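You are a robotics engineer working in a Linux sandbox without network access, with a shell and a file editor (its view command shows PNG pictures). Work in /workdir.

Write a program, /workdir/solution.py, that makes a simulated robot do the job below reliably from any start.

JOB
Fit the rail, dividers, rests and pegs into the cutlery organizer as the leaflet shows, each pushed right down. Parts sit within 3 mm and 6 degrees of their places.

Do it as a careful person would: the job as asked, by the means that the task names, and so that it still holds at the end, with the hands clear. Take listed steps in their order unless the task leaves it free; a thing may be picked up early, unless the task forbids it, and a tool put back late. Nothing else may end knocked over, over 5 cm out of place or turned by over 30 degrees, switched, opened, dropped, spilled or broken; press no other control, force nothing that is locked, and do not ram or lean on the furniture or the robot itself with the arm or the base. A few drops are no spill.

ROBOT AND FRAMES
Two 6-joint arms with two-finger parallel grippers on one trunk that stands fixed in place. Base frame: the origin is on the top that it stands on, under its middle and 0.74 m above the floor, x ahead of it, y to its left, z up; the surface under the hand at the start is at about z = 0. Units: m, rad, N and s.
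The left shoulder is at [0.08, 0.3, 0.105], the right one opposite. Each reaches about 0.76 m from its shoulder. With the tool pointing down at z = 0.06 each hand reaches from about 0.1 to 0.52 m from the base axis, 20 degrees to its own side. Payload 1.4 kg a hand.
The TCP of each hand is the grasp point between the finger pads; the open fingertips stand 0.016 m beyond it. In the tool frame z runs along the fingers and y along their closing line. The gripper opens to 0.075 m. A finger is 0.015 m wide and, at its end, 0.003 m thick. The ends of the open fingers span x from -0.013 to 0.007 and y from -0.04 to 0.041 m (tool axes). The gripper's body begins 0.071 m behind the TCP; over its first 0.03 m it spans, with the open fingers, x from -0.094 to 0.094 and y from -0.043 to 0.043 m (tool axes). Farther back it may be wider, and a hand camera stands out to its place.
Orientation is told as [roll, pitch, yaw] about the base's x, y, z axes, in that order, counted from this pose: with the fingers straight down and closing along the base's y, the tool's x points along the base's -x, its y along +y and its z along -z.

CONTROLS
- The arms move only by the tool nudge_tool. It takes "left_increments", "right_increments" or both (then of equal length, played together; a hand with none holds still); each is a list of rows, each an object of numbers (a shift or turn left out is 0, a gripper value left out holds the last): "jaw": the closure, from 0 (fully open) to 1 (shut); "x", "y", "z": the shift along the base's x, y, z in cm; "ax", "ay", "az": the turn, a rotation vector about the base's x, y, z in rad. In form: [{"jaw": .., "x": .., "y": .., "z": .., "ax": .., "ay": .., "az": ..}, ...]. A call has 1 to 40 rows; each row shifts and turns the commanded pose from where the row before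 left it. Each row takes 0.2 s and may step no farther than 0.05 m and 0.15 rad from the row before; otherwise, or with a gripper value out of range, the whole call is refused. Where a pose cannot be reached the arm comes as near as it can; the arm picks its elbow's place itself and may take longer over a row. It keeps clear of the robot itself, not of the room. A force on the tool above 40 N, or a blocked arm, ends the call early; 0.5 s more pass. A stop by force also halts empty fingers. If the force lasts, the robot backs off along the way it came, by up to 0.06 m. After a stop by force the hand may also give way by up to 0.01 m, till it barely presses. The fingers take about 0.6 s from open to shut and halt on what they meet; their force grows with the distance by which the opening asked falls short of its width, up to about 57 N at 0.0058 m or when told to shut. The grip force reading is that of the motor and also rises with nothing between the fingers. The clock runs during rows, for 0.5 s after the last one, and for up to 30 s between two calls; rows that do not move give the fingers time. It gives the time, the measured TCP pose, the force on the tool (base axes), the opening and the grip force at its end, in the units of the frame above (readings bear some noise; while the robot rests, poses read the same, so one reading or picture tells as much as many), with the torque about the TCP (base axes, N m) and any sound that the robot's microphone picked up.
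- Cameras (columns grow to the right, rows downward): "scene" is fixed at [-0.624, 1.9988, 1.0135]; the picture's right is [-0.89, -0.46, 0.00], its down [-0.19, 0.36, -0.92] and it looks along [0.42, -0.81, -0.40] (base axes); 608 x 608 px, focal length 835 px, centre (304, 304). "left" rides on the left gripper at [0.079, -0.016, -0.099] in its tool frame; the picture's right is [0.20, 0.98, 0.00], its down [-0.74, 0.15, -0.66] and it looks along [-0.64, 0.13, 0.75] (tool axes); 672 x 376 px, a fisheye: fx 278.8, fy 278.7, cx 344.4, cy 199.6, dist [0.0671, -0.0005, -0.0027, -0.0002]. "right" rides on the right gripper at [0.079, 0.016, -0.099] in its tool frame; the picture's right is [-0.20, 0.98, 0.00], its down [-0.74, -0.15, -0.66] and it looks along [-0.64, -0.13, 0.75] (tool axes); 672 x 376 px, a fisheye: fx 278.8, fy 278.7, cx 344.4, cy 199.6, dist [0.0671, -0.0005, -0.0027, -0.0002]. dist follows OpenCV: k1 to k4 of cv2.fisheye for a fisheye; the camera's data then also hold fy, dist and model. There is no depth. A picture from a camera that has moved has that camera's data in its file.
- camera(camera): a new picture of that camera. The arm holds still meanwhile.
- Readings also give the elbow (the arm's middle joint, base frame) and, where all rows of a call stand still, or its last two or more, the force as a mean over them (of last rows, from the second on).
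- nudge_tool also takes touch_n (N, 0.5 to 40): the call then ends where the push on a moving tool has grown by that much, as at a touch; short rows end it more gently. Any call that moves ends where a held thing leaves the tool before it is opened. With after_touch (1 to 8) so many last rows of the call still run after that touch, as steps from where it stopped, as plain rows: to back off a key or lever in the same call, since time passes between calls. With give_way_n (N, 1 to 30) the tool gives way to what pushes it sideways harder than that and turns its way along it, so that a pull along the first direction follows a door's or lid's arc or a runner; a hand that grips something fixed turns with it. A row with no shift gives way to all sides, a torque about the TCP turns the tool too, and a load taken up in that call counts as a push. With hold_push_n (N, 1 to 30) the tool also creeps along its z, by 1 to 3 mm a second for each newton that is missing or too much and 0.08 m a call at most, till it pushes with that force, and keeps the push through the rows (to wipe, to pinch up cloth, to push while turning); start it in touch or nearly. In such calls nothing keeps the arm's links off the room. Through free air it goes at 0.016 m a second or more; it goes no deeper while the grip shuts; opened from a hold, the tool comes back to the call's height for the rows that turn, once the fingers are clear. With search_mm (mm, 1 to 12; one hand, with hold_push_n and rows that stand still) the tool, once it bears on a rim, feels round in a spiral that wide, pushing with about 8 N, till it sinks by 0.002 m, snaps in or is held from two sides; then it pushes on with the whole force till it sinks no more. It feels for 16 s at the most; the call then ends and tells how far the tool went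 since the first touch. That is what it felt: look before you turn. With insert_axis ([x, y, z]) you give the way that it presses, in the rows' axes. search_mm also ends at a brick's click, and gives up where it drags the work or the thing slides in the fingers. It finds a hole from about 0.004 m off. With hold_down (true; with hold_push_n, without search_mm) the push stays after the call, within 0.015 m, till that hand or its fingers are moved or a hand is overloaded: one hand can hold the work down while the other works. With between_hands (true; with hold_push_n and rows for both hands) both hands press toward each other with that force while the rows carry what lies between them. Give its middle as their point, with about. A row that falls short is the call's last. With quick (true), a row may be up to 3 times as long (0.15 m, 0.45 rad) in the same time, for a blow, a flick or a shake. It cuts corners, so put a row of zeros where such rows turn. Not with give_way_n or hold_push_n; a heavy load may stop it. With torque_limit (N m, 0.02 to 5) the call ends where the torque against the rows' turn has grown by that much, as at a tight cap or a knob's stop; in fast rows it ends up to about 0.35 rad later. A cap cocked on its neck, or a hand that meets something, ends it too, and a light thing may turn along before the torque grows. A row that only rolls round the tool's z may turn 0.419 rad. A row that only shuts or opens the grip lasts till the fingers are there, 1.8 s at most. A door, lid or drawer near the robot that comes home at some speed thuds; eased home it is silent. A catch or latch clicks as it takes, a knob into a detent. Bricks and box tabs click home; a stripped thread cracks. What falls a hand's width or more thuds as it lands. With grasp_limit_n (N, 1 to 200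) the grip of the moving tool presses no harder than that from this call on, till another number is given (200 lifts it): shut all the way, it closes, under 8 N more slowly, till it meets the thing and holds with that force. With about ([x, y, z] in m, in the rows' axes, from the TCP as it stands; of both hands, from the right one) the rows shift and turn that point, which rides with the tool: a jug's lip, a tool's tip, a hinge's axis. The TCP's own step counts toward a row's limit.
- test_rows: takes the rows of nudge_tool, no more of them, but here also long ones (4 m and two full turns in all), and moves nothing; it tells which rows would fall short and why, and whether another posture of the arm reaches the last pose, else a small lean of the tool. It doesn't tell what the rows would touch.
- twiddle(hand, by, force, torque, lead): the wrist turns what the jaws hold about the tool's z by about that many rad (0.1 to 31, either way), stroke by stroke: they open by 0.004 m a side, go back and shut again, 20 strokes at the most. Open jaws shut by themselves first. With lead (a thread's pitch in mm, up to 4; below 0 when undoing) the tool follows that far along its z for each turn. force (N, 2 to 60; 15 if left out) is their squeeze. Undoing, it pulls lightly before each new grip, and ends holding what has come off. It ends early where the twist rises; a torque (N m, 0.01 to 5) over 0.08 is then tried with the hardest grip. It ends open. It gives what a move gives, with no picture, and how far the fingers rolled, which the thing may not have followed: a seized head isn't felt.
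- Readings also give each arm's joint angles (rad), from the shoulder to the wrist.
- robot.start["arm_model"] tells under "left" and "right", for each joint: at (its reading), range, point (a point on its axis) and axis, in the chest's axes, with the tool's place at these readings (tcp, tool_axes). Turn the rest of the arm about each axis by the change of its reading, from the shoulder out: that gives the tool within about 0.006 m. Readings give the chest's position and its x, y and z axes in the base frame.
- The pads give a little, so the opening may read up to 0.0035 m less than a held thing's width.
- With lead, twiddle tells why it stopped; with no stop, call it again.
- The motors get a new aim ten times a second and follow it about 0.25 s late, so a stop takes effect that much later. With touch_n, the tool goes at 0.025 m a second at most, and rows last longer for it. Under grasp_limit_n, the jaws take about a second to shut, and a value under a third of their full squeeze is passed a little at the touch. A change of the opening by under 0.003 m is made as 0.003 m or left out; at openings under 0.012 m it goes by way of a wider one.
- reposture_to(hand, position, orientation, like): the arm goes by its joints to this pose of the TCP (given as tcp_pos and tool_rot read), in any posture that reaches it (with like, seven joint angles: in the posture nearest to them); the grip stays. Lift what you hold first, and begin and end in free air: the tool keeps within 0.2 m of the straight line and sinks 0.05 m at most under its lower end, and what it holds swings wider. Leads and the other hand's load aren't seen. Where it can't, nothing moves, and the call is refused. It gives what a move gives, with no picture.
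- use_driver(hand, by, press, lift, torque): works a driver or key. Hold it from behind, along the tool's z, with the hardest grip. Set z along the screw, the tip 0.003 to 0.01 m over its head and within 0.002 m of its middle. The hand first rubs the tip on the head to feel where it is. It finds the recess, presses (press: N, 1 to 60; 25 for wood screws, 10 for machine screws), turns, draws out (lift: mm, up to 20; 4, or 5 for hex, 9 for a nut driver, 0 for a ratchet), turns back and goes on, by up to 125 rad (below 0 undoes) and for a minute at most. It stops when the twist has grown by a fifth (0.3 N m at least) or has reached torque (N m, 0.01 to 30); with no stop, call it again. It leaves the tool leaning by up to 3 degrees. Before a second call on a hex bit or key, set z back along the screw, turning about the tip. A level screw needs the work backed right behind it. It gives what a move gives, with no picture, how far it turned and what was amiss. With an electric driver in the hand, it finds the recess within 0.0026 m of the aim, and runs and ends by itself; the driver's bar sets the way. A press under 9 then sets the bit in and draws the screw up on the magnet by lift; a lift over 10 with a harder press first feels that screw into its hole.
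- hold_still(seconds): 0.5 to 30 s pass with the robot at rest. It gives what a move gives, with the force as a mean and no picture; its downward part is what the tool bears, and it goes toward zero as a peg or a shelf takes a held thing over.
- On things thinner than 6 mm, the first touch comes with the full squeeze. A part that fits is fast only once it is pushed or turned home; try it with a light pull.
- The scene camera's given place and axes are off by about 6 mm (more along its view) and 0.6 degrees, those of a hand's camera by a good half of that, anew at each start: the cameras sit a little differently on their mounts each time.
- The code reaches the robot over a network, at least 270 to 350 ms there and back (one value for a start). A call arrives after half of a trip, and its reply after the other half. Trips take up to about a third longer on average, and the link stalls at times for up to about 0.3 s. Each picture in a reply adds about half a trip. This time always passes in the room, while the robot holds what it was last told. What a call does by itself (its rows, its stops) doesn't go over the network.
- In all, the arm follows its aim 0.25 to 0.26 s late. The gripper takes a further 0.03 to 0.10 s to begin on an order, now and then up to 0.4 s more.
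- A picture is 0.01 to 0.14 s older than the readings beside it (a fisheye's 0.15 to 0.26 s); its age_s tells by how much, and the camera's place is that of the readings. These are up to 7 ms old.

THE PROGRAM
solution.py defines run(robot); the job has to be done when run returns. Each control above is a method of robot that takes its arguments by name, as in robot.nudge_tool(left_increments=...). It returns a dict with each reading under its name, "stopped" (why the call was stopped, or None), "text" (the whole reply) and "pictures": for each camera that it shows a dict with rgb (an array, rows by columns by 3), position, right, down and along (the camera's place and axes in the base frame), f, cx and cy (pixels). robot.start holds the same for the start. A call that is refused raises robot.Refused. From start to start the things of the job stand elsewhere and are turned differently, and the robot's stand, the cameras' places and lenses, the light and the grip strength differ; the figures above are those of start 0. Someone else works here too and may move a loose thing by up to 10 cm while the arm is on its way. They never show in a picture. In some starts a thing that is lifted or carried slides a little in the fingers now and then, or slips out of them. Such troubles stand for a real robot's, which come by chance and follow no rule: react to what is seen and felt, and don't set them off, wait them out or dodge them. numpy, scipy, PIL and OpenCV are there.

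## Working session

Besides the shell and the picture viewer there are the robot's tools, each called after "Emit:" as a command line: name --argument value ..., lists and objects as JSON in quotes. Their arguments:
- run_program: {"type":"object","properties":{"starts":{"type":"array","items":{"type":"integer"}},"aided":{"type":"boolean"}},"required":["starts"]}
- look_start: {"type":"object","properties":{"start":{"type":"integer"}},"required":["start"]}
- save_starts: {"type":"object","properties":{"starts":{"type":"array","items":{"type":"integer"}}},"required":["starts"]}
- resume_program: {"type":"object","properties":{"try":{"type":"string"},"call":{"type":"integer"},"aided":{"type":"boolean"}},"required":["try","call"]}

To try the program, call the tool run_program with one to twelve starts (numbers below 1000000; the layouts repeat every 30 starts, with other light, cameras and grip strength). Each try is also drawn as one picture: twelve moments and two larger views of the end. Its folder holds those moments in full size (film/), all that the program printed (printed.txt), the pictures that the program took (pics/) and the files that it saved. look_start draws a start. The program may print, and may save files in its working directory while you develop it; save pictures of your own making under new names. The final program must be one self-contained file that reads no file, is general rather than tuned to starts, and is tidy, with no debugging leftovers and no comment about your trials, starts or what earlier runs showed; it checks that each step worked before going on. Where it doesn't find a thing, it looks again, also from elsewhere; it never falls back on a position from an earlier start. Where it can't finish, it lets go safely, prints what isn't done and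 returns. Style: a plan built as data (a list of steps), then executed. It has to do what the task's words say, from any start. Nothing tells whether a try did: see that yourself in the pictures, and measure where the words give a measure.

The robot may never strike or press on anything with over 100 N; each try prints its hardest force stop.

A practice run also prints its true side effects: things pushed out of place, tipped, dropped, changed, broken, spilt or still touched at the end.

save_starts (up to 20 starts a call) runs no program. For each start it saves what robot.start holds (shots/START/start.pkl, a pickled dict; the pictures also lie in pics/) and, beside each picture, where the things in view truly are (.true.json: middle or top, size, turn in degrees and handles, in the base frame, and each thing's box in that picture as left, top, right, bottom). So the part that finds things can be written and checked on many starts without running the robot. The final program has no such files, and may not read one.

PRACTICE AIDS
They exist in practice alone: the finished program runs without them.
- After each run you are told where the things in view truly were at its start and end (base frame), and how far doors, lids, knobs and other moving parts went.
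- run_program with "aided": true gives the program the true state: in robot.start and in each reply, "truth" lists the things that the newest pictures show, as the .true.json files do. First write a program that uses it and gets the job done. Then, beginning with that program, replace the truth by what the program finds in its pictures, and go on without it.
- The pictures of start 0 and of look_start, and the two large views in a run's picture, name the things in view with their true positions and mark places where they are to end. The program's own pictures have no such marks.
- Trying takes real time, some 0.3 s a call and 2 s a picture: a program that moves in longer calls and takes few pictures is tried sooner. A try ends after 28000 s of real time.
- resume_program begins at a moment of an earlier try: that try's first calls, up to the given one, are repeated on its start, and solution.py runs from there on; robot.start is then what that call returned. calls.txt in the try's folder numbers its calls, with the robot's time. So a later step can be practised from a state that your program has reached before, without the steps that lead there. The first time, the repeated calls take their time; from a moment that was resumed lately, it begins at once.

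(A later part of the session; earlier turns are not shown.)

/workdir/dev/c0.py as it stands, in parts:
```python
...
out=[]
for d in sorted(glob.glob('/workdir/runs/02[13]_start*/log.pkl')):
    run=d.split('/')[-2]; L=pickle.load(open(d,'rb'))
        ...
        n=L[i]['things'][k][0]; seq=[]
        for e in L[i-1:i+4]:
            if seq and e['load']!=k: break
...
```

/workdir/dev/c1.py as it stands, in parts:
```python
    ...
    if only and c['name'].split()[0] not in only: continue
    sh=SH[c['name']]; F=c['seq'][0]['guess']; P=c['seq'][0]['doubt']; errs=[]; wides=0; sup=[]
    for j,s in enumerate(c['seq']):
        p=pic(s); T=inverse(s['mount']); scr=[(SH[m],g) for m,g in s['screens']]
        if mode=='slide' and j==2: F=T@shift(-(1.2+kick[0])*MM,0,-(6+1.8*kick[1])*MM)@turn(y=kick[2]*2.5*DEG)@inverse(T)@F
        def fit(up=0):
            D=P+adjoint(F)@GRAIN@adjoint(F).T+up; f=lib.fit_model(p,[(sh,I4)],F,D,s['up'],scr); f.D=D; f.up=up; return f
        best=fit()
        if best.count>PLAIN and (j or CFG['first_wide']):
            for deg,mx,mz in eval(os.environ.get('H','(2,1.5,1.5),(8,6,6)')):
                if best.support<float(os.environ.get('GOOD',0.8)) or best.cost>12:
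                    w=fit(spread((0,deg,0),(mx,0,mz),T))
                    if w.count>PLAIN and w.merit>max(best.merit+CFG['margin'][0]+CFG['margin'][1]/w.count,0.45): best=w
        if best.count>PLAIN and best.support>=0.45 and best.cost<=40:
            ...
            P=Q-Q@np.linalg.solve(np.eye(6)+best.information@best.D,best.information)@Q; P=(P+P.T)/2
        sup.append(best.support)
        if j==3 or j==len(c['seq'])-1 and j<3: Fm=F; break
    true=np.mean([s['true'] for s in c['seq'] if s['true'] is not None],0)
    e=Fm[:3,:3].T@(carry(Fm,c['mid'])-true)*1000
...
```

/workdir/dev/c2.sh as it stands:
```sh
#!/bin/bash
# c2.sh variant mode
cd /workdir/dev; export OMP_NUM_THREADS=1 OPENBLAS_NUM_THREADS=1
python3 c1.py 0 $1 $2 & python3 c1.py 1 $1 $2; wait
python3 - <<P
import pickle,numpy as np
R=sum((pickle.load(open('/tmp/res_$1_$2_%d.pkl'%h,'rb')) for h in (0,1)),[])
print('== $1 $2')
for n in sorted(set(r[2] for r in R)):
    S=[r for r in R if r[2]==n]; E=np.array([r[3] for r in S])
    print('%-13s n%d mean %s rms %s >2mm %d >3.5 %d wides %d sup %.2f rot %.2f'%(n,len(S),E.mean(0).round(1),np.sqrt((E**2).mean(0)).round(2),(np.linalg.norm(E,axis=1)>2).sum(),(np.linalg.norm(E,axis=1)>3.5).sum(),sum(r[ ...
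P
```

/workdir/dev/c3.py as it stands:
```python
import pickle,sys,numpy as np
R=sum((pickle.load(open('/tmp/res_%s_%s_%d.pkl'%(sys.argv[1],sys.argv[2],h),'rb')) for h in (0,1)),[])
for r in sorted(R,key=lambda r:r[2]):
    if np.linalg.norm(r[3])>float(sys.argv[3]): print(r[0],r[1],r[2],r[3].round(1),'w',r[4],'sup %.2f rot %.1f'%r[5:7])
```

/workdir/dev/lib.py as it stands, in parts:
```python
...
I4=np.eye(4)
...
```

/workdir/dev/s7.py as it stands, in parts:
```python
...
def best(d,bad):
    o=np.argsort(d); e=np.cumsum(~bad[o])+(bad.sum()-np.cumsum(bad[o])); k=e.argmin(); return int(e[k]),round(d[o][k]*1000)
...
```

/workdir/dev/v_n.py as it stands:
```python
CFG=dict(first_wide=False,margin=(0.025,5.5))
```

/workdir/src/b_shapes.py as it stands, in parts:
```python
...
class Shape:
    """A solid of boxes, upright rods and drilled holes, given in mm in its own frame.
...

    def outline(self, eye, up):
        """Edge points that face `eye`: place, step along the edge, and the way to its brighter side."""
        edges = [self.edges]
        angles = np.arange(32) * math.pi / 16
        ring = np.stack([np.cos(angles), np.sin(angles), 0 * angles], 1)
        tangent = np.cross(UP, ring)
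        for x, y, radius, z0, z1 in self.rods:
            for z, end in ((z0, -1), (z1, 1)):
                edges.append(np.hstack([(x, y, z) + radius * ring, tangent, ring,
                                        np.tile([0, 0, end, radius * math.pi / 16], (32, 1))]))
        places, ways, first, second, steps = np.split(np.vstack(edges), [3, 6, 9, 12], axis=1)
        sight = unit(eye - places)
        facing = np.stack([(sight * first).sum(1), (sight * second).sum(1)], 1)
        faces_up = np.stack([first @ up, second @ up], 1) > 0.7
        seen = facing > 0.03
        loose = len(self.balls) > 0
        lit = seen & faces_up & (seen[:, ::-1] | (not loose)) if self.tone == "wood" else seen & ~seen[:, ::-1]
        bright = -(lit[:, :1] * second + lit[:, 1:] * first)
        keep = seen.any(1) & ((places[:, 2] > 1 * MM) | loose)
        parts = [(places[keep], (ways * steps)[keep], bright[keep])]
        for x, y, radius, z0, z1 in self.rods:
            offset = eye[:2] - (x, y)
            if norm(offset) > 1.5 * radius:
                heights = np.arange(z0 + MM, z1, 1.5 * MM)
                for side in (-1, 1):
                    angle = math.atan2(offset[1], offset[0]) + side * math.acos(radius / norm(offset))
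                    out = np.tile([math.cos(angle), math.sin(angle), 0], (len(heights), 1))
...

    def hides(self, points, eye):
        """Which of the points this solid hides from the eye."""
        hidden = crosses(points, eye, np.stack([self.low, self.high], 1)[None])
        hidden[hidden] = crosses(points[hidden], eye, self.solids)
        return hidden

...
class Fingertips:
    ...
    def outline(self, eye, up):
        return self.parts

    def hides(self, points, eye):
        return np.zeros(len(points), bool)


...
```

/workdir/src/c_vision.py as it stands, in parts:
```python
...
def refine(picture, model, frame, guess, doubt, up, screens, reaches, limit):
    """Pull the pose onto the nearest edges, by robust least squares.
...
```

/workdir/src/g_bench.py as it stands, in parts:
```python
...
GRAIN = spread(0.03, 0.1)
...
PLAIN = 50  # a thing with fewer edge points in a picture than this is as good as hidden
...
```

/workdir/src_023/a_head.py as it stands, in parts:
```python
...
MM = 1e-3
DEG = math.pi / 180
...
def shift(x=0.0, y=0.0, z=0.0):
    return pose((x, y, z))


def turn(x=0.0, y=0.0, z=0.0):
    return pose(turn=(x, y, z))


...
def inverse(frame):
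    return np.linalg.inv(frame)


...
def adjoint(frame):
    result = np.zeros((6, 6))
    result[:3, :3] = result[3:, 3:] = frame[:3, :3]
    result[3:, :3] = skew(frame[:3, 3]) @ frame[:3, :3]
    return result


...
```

View /workdir/pics/a.png

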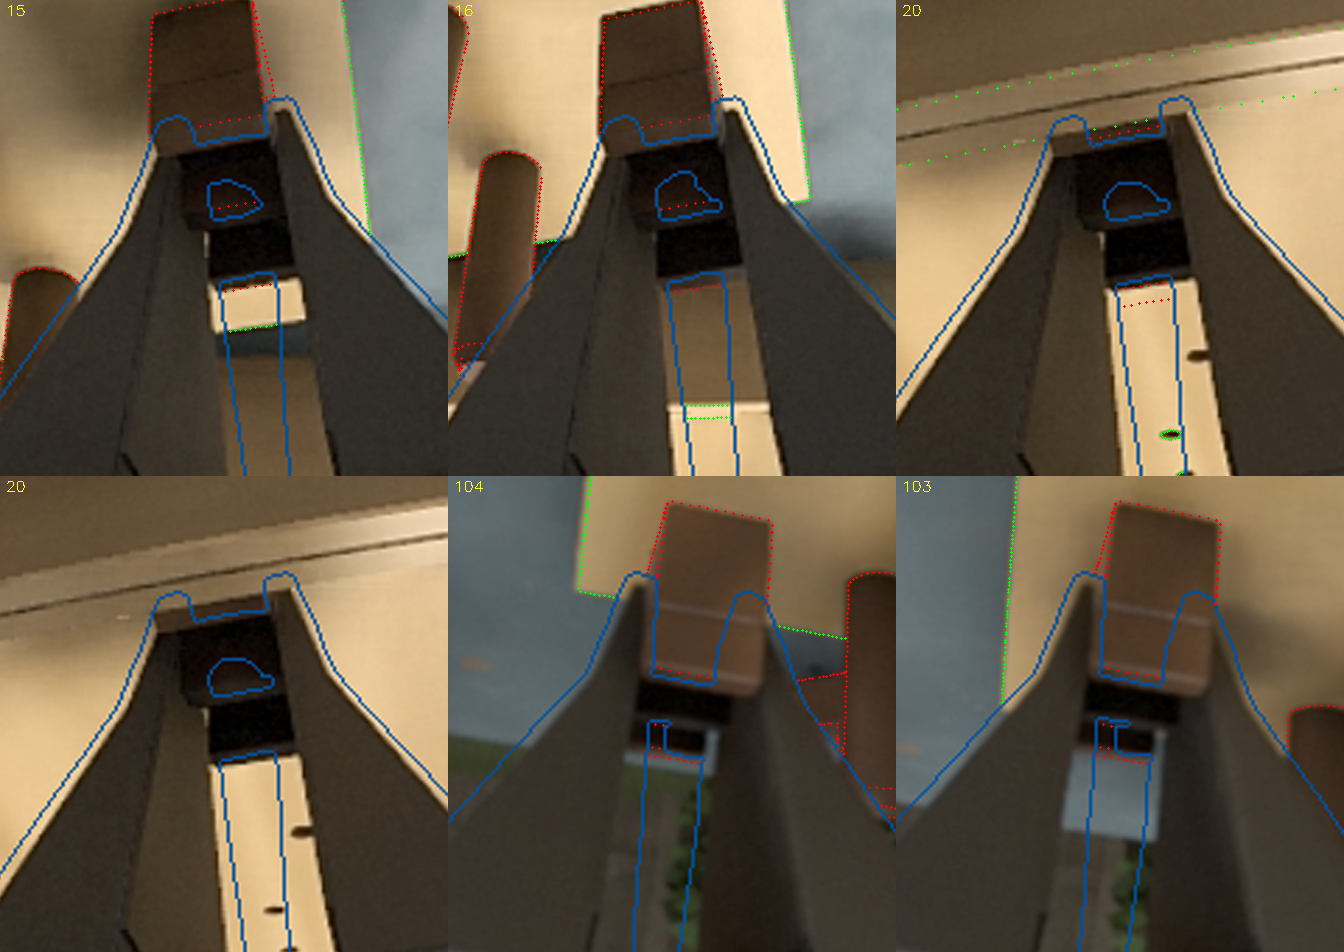

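```bash
cd /workdir/dev; sed -i 's/02\[13\]_start/02[134]_start/; s/L\[i-1:i+4\]/L[i-1:i+3]/' c0.py; python3 c0.py; python3 - <<'E'
s=open('c1.py').read()
s=s.replace("        best=fit()\n","        best=fit()\n        if j==0: base=best.support\n        narrow=best.support\n")
s=s.replace("if best.support<float(os.environ.get('GOOD',0.8)) or best.cost>12:","if best.support<min(0.85,base-float(os.environ.get('DROP',-1))) or best.cost>12:")
s=s.replace("        sup.append(best.support)\n","        sup.append(best.support)\n        if os.environ.get('SHOW') and np.ndim(best.up): print(c['run'],c['i'],j,c['name'],'base %.2f narrow %.2f wide %.2f n%d c%.0f'%(base,narrow,best.support,best.count,best.cost))\n")
s=s.replace("'(2,1.5,1.5),(8,6,6)'","'(4,0.5,0.5),(3,1.5,6)'")
open('c1.py','w').write(s)
E
cat > v_g.py <<'E'
import os,inspect
CFG=dict(first_wide=False,margin=eval(os.environ.get('MARGIN','0.025,5.5')))
_s=open('/workdir/src/b_shapes.py').read(); _i=_s.index('    def outline(self, eye, up):'); _j=_s.index('    def hides(')
_s='class _S:\n'+_s[_i:_j]
G=os.environ.get('G','0')
if G=='1': _s=_s.replace('seen = facing > 0.03','seen = facing > (0.03 if self.tone != "walnut" else 0.1)')
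if G=='2': _s=_s.replace('else seen & ~seen[:, ::-1]','else (facing > (0.1 if self.tone=="walnut" else 0.03)) & ~seen[:, ::-1]')
if G=='3': _s=_s.replace('keep = seen.any(1) &','keep = (facing > (0.1 if self.tone=="walnut" else 0.03)).any(1) &')
exec(_s); Shape.outline=_S.outline
E
for g in 0 1 2 3; do ONLY=rest G=$g ./c2.sh g none | tail -1; done; ONLY=rest SHOW=1 ./c2.sh g none | sed 's/_start/_/' | sort | head -24
```

```text
Counter({'peg': 102, 'rest': 66, 'long divider': 55, 'short divider': 36, 'rail': 18})
rest          n62 mean [-0.2  0.  -0.4] rms [1.19 0.89 0.84] >2mm 13 >3.5 2 wides 12 sup 0.75 rot 0.83
rest          n62 mean [-0.4  0.  -0.9] rms [1.69 0.85 1.26] >2mm 25 >3.5 8 wides 16 sup 0.74 rot 0.98
rest          n62 mean [-0.2  0.  -0.6] rms [1.38 0.89 1.28] >2mm 19 >3.5 3 wides 13 sup 0.76 rot 1.12
rest          n62 mean [-0.2  0.  -0.6] rms [1.45 0.85 1.11] >2mm 21 >3.5 3 wides 16 sup 0.76 rot 1.40
021_11 75 2 rest base 0.83 narrow 0.46 wide 0.58 n111 c5
021_12 110 1 rest base 0.83 narrow 0.71 wide 0.84 n126 c3
021_7 74 3 rest base 0.79 narrow 0.61 wide 0.78 n156 c3
021_7 89 2 rest base 0.64 narrow 0.53 wide 0.65 n131 c5
023_34 154 1 rest base 0.84 narrow 0.82 wide 0.88 n126 c8
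023_34 154 2 rest base 0.84 narrow 0.58 wide 0.67 n146 c3
023_40 109 1 rest base 0.80 narrow 0.48 wide 0.62 n116 c4
023_40 109 2 rest base 0.80 narrow 0.58 wide 0.64 n115 c3
023_43 83 1 rest base 0.80 narrow 0.69 wide 0.77 n147 c4
023_45 97 1 rest base 0.83 narrow 0.74 wide 0.82 n127 c3
023_48 80 2 rest base 0.86 narrow 0.47 wide 0.64 n156 c2
023_48 95 1 rest base 0.66 narrow 0.56 wide 0.67 n117 c6
023_48 95 2 rest base 0.66 narrow 0.48 wide 0.56 n133 c3
024_40 119 2 rest base 0.90 narrow 0.48 wide 0.67 n112 c8
024_40 15 1 rest base 0.58 narrow 0.48 wide 0.63 n133 c4
024_47 31 1 rest base 0.79 narrow 0.70 wide 0.77 n147 c3
024_48 16 2 rest base 0.74 narrow 0.52 wide 0.72 n135 c4
024_48 39 2 rest base 0.66 narrow 0.49 wide 0.56 n163 c3
== g none
rest          n62 mean [-0.2  0.  -0.4] rms [1.19 0.89 0.84] >2mm 13 >3.5 2 wides 12 sup 0.75 rot 0.83
```

```bash
cd /workdir/dev; for m in 1,0 0.12,5.5 0.08,5.5; do for md in none slide; do ONLY=rest MARGIN=$m ./c2.sh g $md | tail -1; done; done; ONLY=rest MARGIN=1,0 ./c2.sh g none >/dev/null; python3 c3.py g none 2 | sed 's/_start/_/'; ONLY="long short rail" MARGIN=1,0 ./c2.sh g none | tail -3
```

```text
rest          n62 mean [-0.3  0.  -0.3] rms [0.94 0.88 0.88] >2mm 11 >3.5 0 wides 0 sup 0.74 rot 0.69
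rest          n62 mean [-0.1  0.   5.4] rms [1.88 0.89 5.78] >2mm 61 >3.5 59 wides 0 sup 0.62 rot 2.49
rest          n62 mean [-0.3  0.  -0.3] rms [0.94 0.88 0.85] >2mm 11 >3.5 0 wides 1 sup 0.74 rot 0.68
rest          n62 mean [-0.1  0.   0.6] rms [1.48 0.88 2.58] >2mm 22 >3.5 11 wides 54 sup 0.74 rot 2.43
rest          n62 mean [-0.2  0.  -0.4] rms [1.15 0.88 0.95] >2mm 13 >3.5 2 wides 5 sup 0.74 rot 0.78
rest          n62 mean [-0.2  0.1  0.1] rms [1.47 0.88 1.7 ] >2mm 16 >3.5 5 wides 60 sup 0.74 rot 2.47
021_12 74 rest [-1.3 -1.7 -0.8] w 0 sup 0.75 rot -0.7
021_2 85 rest [-2.  -0.4 -2.2] w 0 sup 0.79 rot -1.0
023_43 83 rest [-1.6 -1.4 -0.7] w 0 sup 0.73 rot -0.7
023_45 82 rest [-0.7  2.5 -0.5] w 0 sup 0.75 rot -0.1
024_45 23 rest [-2.   0.9 -2. ] w 0 sup 0.80 rot -0.1
024_48 39 rest [-0.1 -0.5  2.5] w 0 sup 0.58 rot -0.0
021_2 73 rest [-1.8  1.3 -2. ] w 0 sup 0.79 rot -0.7
023_38 82 rest [-2.4 -0.8 -0.7] w 0 sup 0.82 rot -0.1
023_43 91 rest [-0.9  0.6 -1.7] w 0 sup 0.83 rot -0.9
023_44 64 rest [-1.7 -1.4 -1.2] w 0 sup 0.75 rot -0.6
023_45 97 rest [ 1.7 -1.6 -1.6] w 0 sup 0.77 rot -0.8
long divider  n55 mean [0.2 0.2 0.2] rms [1.05 0.48 1.61] >2mm 8 >3.5 3 wides 0 sup 0.80 rot 0.26
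rail          n18 mean [-0.2 -0.1  1.2] rms [0.95 0.43 2.06] >2mm 4 >3.5 3 wides 0 sup 0.79 rot 0.27
short divider n36 mean [-0.2 -0.1  0.9] rms [0.86 0.74 2.09] >2mm 9 >3.5 3 wides 0 sup 0.74 rot 0.46
```

```bash
cd /workdir/dev; python3 - <<'E'
s=open('c1.py').read()
s=s.replace("        if j==0: base=best.support\n","        if j==0: base=best.support; ref=(p,s['up'])\n        then=lambda f: lib.refine(ref[0],[(sh,I4)],f.frame,f.frame,adjoint(F)@GRAIN@adjoint(F).T,ref[1],(),(1.2,),900).support*float(os.environ.get('DD',0))\n")
s=s.replace("if w.count>PLAIN and w.merit>max(best.merit+CFG['margin'][0]+CFG['margin'][1]/w.count,0.45): best=w","if w.count>PLAIN and w.merit>max(best.merit,0.45) and w.merit-then(w)>best.merit-then(best)+CFG['margin'][0]+CFG['margin'][1]/w.count: best=w")
s=s.replace("F=T@shift(-(1.2+kick[0])*MM,0,-(6+1.8*kick[1])*MM)@turn(y=kick[2]*2.5*DEG)@inverse(T)@F","K=T@shift(-(1.2+kick[0])*MM,0,-(6+1.8*kick[1])*MM)@turn(y=kick[2]*2.5*DEG)@inverse(T); F=K@F")
s=s.replace("lib.refine(ref[0],[(sh,I4)],f.frame,f.frame,","lib.refine(ref[0],[(sh,I4)],inverse(K)@f.frame,inverse(K)@f.frame,")
s=s.replace("errs=[];","errs=[]; K=I4;")
s=s.replace("        sup.append(best.support)\n","        sup.append(best.support)\n        if np.ndim(best.up): ref=(p,s['up']); K=I4\n",1)
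open('c1.py','w').write(s)
E
for md in none slide; do DD=1 MARGIN=0.06,9 ./c2.sh g $md; done;  for md in none slide; do DD=1 MARGIN=0.12,9 ./c2.sh g $md; done
```

```text
== g none
long divider  n55 mean [0.3 0.1 0.2] rms [0.91 0.45 0.99] >2mm 6 >3.5 1 wides 20 sup 0.81 rot 1.11
peg           n102 mean [-0.2 -0.2 -0.1] rms [0.79 0.65 1.28] >2mm 9 >3.5 5 wides 13 sup 0.70 rot 1.21
rail          n18 mean [-0.9 -0.1  0.2] rms [1.38 0.4  1.03] >2mm 5 >3.5 0 wides 9 sup 0.81 rot 1.21
rest          n62 mean [-0.1  0.  -0.4] rms [1.24 0.88 0.89] >2mm 14 >3.5 3 wides 12 sup 0.75 rot 0.84
short divider n36 mean [-0.2 -0.1  0.5] rms [0.76 0.74 1.24] >2mm 7 >3.5 1 wides 6 sup 0.75 rot 1.33
== g slide
long divider  n55 mean [0.1 0.1 1.7] rms [0.78 0.44 2.64] >2mm 23 >3.5 9 wides 53 sup 0.81 rot 1.32
peg           n102 mean [-0.2 -0.2  1.3] rms [1.18 0.65 3.15] >2mm 37 >3.5 29 wides 94 sup 0.68 rot 1.57
rail          n18 mean [-0.5 -0.  -0.1] rms [1.87 0.41 1.27] >2mm 7 >3.5 1 wides 18 sup 0.81 rot 1.37
rest          n62 mean [-0.   0.1  0.3] rms [1.49 0.89 2.16] >2mm 22 >3.5 7 wides 62 sup 0.74 rot 3.15
short divider n36 mean [-0.1 -0.1  1.1] rms [1.02 0.75 2.52] >2mm 10 >3.5 3 wides 36 sup 0.75 rot 1.80
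== g none
long divider  n55 mean [ 0.2  0.1 -0. ] rms [0.63 0.46 0.87] >2mm 3 >3.5 0 wides 12 sup 0.81 rot 1.04
peg           n102 mean [-0.2 -0.2  0.1] rms [0.77 0.65 1.  ] >2mm 6 >3.5 3 wides 6 sup 0.70 rot 0.92
rail          n18 mean [-0.5 -0.1  0.6] rms [0.99 0.4  0.99] >2mm 3 >3.5 0 wides 4 sup 0.80 rot 1.27
rest          n62 mean [-0.2  0.  -0.4] rms [1.2  0.88 0.95] >2mm 15 >3.5 2 wides 6 sup 0.75 rot 1.08
short divider n36 mean [-0.2 -0.1  0.5] rms [0.8  0.74 1.2 ] >2mm 7 >3.5 1 wides 5 sup 0.75 rot 1.29
== g slide
long divider  n55 mean [0.1 0.1 2.5] rms [0.87 0.44 3.74] >2mm 28 >3.5 16 wides 53 sup 0.80 rot 1.55
peg           n102 mean [-0.2 -0.2  1.5] rms [1.2  0.65 3.3 ] >2mm 34 >3.5 27 wides 89 sup 0.68 rot 1.45
rail          n18 mean [-0.5 -0.   0.3] rms [1.87 0.4  1.95] >2mm 7 >3.5 2 wides 18 sup 0.80 rot 1.69
rest          n62 mean [0.1 0.1 0.4] rms [1.62 0.89 2.23] >2mm 22 >3.5 8 wides 62 sup 0.74 rot 3.36
short divider n36 mean [-0.1 -0.1  1.3] rms [1.09 0.74 2.75] >2mm 11 >3.5 5 wides 36 sup 0.75 rot 1.87
```

```bash
cd /workdir; wc -l src/*.py; ls runs | tail -20; cat src/a_head.py src/b_shapes.py
```

```text
  130 src/a_head.py
  176 src/b_shapes.py
  228 src/c_vision.py
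   82 src/d_belief.py
  197 src/e_hand.py
  122 src/f_room.py
  407 src/g_bench.py
  208 src/h_plan.py
  341 src/i_job.py
 1891 total
021_start2
021_start5
021_start7
022_start0
023_start30
023_start34
023_start38
023_start39
023_start40
023_start43
023_start44
023_start45
023_start46
023_start47
023_start48
023_start49
024_start40
024_start45
024_start47
024_start48
"""Assemble the cutlery organizer: rail, dividers, rests and pegs, in the leaflet's order.

The arm's readings are some millimetres and degrees off, so every part is placed by
sight: the hand camera fits solid models of the things to their edges, and those fits
also calibrate the arms as the work goes on. Lengths are in metres, angles in radians.
"""
import collections
import contextlib
import functools
import itertools
import math

import cv2
import numpy as np

MM = 1e-3
DEG = math.pi / 180
HANDS = ("left", "right")
UP = np.array([0.0, 0.0, 1.0])


class Trouble(Exception):
    """Something didn't go as it should; the text says what."""


class Lost(Trouble):
    """A thing isn't where it was thought to be."""

    def __init__(self, thing):
        super().__init__(f"the {thing.name} isn't where it was")
        self.thing = thing


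# ---------------------------------------------------------------- poses

def rotation(vector):
    return cv2.Rodrigues(np.asarray(vector, float))[0]


def rotvec(matrix):
    axis = np.array([matrix[2, 1] - matrix[1, 2], matrix[0, 2] - matrix[2, 0], matrix[1, 0] - matrix[0, 1]]) / 2
    sine, cosine = np.linalg.norm(axis), (np.trace(matrix[:3, :3]) - 1) / 2
    if cosine < -0.99:
        return cv2.Rodrigues(np.array(matrix[:3, :3]))[0].ravel()
    return axis if sine < 1e-9 else axis * math.atan2(sine, cosine) / sine


def pose(position=(0, 0, 0), turn=(0, 0, 0)):
    result = np.eye(4)
    result[:3, :3] = rotation(turn) if np.ndim(turn) == 1 else turn
    result[:3, 3] = position
    return result


def shift(x=0.0, y=0.0, z=0.0):
    return pose((x, y, z))


def turn(x=0.0, y=0.0, z=0.0):
    return pose(turn=(x, y, z))


def flat(x, y, yaw, z=0.0):
    return pose((x, y, z), (0, 0, yaw))


def yaw_of(frame):
    return math.atan2(frame[1, 0], frame[0, 0])


def inverse(frame):
    return np.linalg.inv(frame)


def carry(frame, points):
    """The points as the frame holds them; a stack of frames gives a stack of point sets."""
    origin = frame[:3, 3] if frame.ndim == 2 else frame[..., None, :3, 3]
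    return np.asarray(points) @ frame[..., :3, :3].swapaxes(-1, -2) + origin


def twist(frame):
    """A small pose as six numbers: rotation vector, then shift."""
    return np.concatenate([rotvec(frame), frame[:3, 3]])


def untwist(numbers):
    return pose(numbers[3:], numbers[:3])


def skew(vector):
    x, y, z = vector
    return np.array([[0, -z, y], [z, 0, -x], [-y, x, 0]])


def adjoint(frame):
    result = np.zeros((6, 6))
    result[:3, :3] = result[3:, 3:] = frame[:3, :3]
    result[3:, :3] = skew(frame[:3, 3]) @ frame[:3, :3]
    return result


def spread(degrees, millimetres, axes=np.eye(4)):
    """Covariance of a twist whose turns and shifts along these axes have the given deviations."""
    root = adjoint(axes) * np.concatenate([np.broadcast_to(degrees, 3) * DEG, np.broadcast_to(millimetres, 3) * MM])
    return root @ root.T


def level(frame):
    """The base's axes as seen from the frame."""
    return pose(turn=frame[:3, :3].T)


def unit(vectors):
    return vectors / np.maximum(np.linalg.norm(vectors, axis=-1, keepdims=True), 1e-12)


def norm(vector):
    return float(np.linalg.norm(vector))


def wrap(angle):
    return (angle + math.pi) % (2 * math.pi) - math.pi


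def along(corners, spacing):
    """Evenly spaced points on a line through the corners; the first three numbers of each are its place."""
    corners = np.array(corners, float)
    marks = np.cumsum(np.linalg.norm(np.diff(corners[:, :3], axis=0, prepend=corners[:1, :3]), axis=1))
    stops = np.linspace(0, marks[-1], math.ceil(marks[-1] / spacing) + 1)
    return np.stack([np.interp(stops, marks, column) for column in corners.T], 1)

# ---------------------------------------------------------------- shapes

class Shape:
    """A solid of boxes, upright rods and drilled holes, given in mm in its own frame.

    A box is (x0, x1, y0, y1, z0, z1), a rod (x, y, radius, z0, z1), a hole (x, y, radius, z).
    `tone` names the picture channel in which the solid stands out. A part that is carried has
    `balls` (x, y, z, radius) that outline it, and looks the same at each of `turns` turns about z.
    """

    def __init__(self, boxes=(), rods=(), holes=(), tone="wood", balls=(), turns=1):
        self.boxes = np.array(boxes, float).reshape(-1, 3, 2) * MM
        self.rods = np.array(rods, float).reshape(-1, 5) * MM
        self.holes = np.array(holes, float).reshape(-1, 4) * MM
        self.balls = np.array(balls, float).reshape(-1, 4) * MM
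        self.tone, self.turns = tone, np.array([turn(z=2 * math.pi * k / turns) for k in range(turns)])
        staves = [[(x - r * a, x + r * a), (y - r * b, y + r * b), (z0, z1)]
                  for x, y, r, z0, z1 in self.rods for a, b in ((0.92, 0.38), (0.7, 0.7), (0.38, 0.92))]
        self.solids = np.concatenate([self.boxes, np.reshape(staves, (-1, 3, 2))])
        self.low, self.high = self.solids[:, :, 0].min(0), self.solids[:, :, 1].max(0)
        self.corners, self.middle = np.array(list(itertools.product(*zip(self.low, self.high)))), (self.low + self.high) / 2
        self.edges = self._box_edges()

    def contains(self, points):
        inside = (points[:, None] > self.solids[:, :, 0]) & (points[:, None] < self.solids[:, :, 1])
        return inside.all(2).any(1)

    def _box_edges(self):
        """Points on the outer edges: place, direction, the two faces' normals and the spacing."""
        axes, found = np.eye(3), [np.zeros((0, 13))]
        for box, axis, ends in itertools.product(self.boxes, range(3), itertools.product((0, 1), repeat=2)):
            length = box[axis, 1] - box[axis, 0]
            count = max(1, round(length / (1.5 * MM)))
            across = [k for k in range(3) if k != axis]
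            points = np.zeros((count, 3))
            points[:, axis] = box[axis, 0] + (np.arange(count) + 0.5) * length / count
            points[:, across] = box[across, ends]
            first, second = (axes[k] * (2 * end - 1) for k, end in zip(across, ends))
            for way in (first + second, first - second, second - first):
                points = points[~self.contains(points + 0.2 * MM * way)]
            tail = np.concatenate([axes[axis], first, second, [length / count]])
            found.append(np.hstack([points, np.tile(tail, (len(points), 1))]))
        return np.vstack(found)

    def outline(self, eye, up):
        """Edge points that face `eye`: place, step along the edge, and the way to its brighter side."""
        edges = [self.edges]
        angles = np.arange(32) * math.pi / 16
        ring = np.stack([np.cos(angles), np.sin(angles), 0 * angles], 1)
        tangent = np.cross(UP, ring)
        for x, y, radius, z0, z1 in self.rods:
            for z, end in ((z0, -1), (z1, 1)):
                edges.append(np.hstack([(x, y, z) + radius * ring, tangent, ring,
                                        np.tile([0, 0, end, radius * math.pi / 16], (32, 1))]))
        places, ways, first, second, steps = np.split(np.vstack(edges), [3, 6, 9, 12], axis=1)
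        sight = unit(eye - places)
        facing = np.stack([(sight * first).sum(1), (sight * second).sum(1)], 1)
        faces_up = np.stack([first @ up, second @ up], 1) > 0.7
        seen = facing > 0.03
        loose = len(self.balls) > 0
        lit = seen & faces_up & (seen[:, ::-1] | (not loose)) if self.tone == "wood" else seen & ~seen[:, ::-1]
        bright = -(lit[:, :1] * second + lit[:, 1:] * first)
        keep = seen.any(1) & ((places[:, 2] > 1 * MM) | loose)
        parts = [(places[keep], (ways * steps)[keep], bright[keep])]
        for x, y, radius, z0, z1 in self.rods:
            offset = eye[:2] - (x, y)
            if norm(offset) > 1.5 * radius:
                heights = np.arange(z0 + MM, z1, 1.5 * MM)
                for side in (-1, 1):
                    angle = math.atan2(offset[1], offset[0]) + side * math.acos(radius / norm(offset))
                    out = np.tile([math.cos(angle), math.sin(angle), 0], (len(heights), 1))
                    parts.append(((x, y, 0) + radius * out + heights[:, None] * UP, 0 * out + 1.5 * MM * UP, -out))
        for x, y, radius, z in self.holes:
            parts.append(((x, y, z) + radius * ring, tangent * radius * math.pi / 6, ring))
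        return [np.vstack(column) for column in zip(*parts)]

    def hides(self, points, eye):
        """Which of the points this solid hides from the eye."""
        hidden = crosses(points, eye, np.stack([self.low, self.high], 1)[None])
        hidden[hidden] = crosses(points[hidden], eye, self.solids)
        return hidden

    def distance(self, points, limit):
        """How far the points are from this solid; a rough figure where that is over the limit."""
        result = np.linalg.norm(points - np.clip(points, self.low, self.high), axis=-1)
        near = result < limit
        close = points[near][:, None]
        outside = close - np.clip(close, self.solids[:, :, 0], self.solids[:, :, 1])
        result[near] = np.sqrt(np.einsum("nbk,nbk->nb", outside, outside).min(1))
        return result


class Fingertips:
    """The outline of the two open fingers, as the hand's camera sees it, in the tool frame."""

    tone = "dark"

    def __init__(self, corners, opening):
        corners = np.array(corners, float) * MM + (0, opening / 2, 0)
        places = np.concatenate([np.linspace(a, b, 20, endpoint=False) + (b - a) / 40 for a, b in zip(corners, corners[1:])])
        steps = np.repeat(np.diff(corners, axis=0) / 20, 20, axis=0)
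        inward = unit(corners[[0, -1]].mean(0) - places)
        self.parts = [np.vstack([part, part * (1, -1, 1)]) for part in (places, steps, inward)]

    def outline(self, eye, up):
        return self.parts

    def hides(self, points, eye):
        return np.zeros(len(points), bool)


def crosses(points, eye, boxes):
    """Whether the line from each point to the eye passes through one of the boxes."""
    sight = eye - points
    sight = 1 / np.where(abs(sight) < 1e-9, 1e-9, sight)
    enter, leave = np.zeros((len(points), len(boxes))), 1.0
    for k in range(3):
        a = (boxes[:, k, 0] + 0.25 * MM - points[:, k, None]) * sight[:, k, None]
        b = (boxes[:, k, 1] - 0.25 * MM - points[:, k, None]) * sight[:, k, None]
        enter, leave = np.maximum(enter, np.minimum(a, b)), np.minimum(leave, np.maximum(a, b))
    return (enter < leave).any(1)


def between(start, end, gaps, width=7.2):
    """The stretches that remain of start..end when gaps are cut at these places."""
    marks = [start] + [gap + side * width / 2 for gap in gaps for side in (-1, 1)] + [end]
    return list(zip(marks[::2], marks[1::2]))


def plate(length, notches, open_upward, tone="wood"):
    """A plate along x, 6 mm thick and 44 mm high, with its origin in the middle of its lower edge."""
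    whole, cut = ((0, 22), (22, 44)) if open_upward else ((22, 44), (0, 22))
    end = length / 2
    boxes = [(-end, end, -2.9, 2.9, *whole)] + [(*piece, -2.9, 2.9, *cut) for piece in between(-end, end, notches)]
    return Shape(boxes, tone=tone, balls=along([(3 - end, 0, 41, 3), (3 - end, 0, 3, 3), (end - 3, 0, 3, 3), (end - 3, 0, 41, 3)], 7))


# The tray's frame is that of the leaflet's view from above: x to the right, y toward the rail.
FLOOR, RIM, RAIL_Y = 15.2, 59.0, 62.0
SLOTS = (-122.0, -64.0, -6.0, 56.0, 118.0)
GRID = {(row, column): (22.5 + 44 * column, 35.5 - 44 * row) for row in range(4) for column in range(4)}
REST_HOLES = ((-152.5, 10.0), (-93.0, 10.0), (-35.0, 10.0))
TRAY = Shape(
    [(-191, 191, -131, 131, 0, FLOOR), (-191, 191, 125.2, 131, 0, RIM), (-191, 191, -131, -125.2, 0, RIM),
     (-191, -185.5, -131, 131, 0, RIM), (185.5, 191, -131, 131, 0, RIM)]
    + [(*piece, 120.2, 125.2, 0, RIM) for piece in between(-185.5, 185.5, SLOTS)]
    + [(*piece, -125.2, -120.2, 0, RIM) for piece in between(-185.5, 185.5, SLOTS[:3])]
    + [(*wall, *piece, 0, RIM) for wall in ((-185.5, -180.3), (180.3, 185.5))
       for piece in between(-125.2, 125.2, [RAIL_Y])],
    holes=[(x, y, 4.1, FLOOR) for x, y in (*GRID.values(), *REST_HOLES)])

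# The rack that holds the long plates, and the board with the holder of the short ones.
RACK_SLOTS = (-60, -20, 20, 60)
RACK = Shape([(-90, 90, -80, 80, 0, 6)]
             + [(*bar, *piece, 0, 20.8) for bar in ((-90, -70), (70, 90)) for piece in between(-80, 80, RACK_SLOTS, 9.5)])
BOARD_TOP = 15.7
PEG_HOLES = tuple(itertools.product((-45, 10), (-55, 0, 55)))
BOARD = Shape([(-130, 35, -90, 90, 0, BOARD_TOP), (40, 130, -90, 90, 0, 6)]
              + [(75, 115, *piece, 0, 20.7) for piece in between(-90, 90, (-35, 35), 9.7)],
              holes=[(x, y, 4.6, BOARD_TOP) for x, y in PEG_HOLES + ((-105, 60), (-105, 0), (-105, -60))])

# Pegs and rests have their origin where the pin leaves the body.
PIN = 10
RAIL = plate(368, SLOTS, True, "cherry")
LONG_DIVIDER = plate(248, [RAIL_Y], False)
SHORT_DIVIDER = plate(73, [-25.5], False)
PIN_BALL = (0, 0, 3 - PIN, 3)
PEG = Shape(rods=[(0, 0, 8.9, 0, 61.7), (0, 0, 7, 1, 65.8)], tone="walnut", turns=24,
            balls=[PIN_BALL] + [(0, 0, z, 9) for z in range(4, 62, 8)])
REST = Shape([(-22.8, 22.8, -8.9, 8.9, 0, 19.7)] + [(x - 2.9, x + 2.9, -8.9, 8.9, 0, 29.8) for x in (-19.9, 0, 19.9)],
             tone="walnut", turns=2,
             balls=[PIN_BALL] + [(x, y, z, 3) for x in (-20, -10, 0, 10, 20) for y in (-6, 6) for z in (3, 27)])
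PINNED = (PEG, REST)
FINGERTIPS = Fingertips([(7, 10.8, -20), (7, 7.3, -11.6), (6.6, 2.8, 15.8), (6.6, 0, 15.8), (-4.4, 0, 15.8),
                         (-18.5, 0.45, 2), (-30.6, 0.45, -16)], 75.1 * MM)
```

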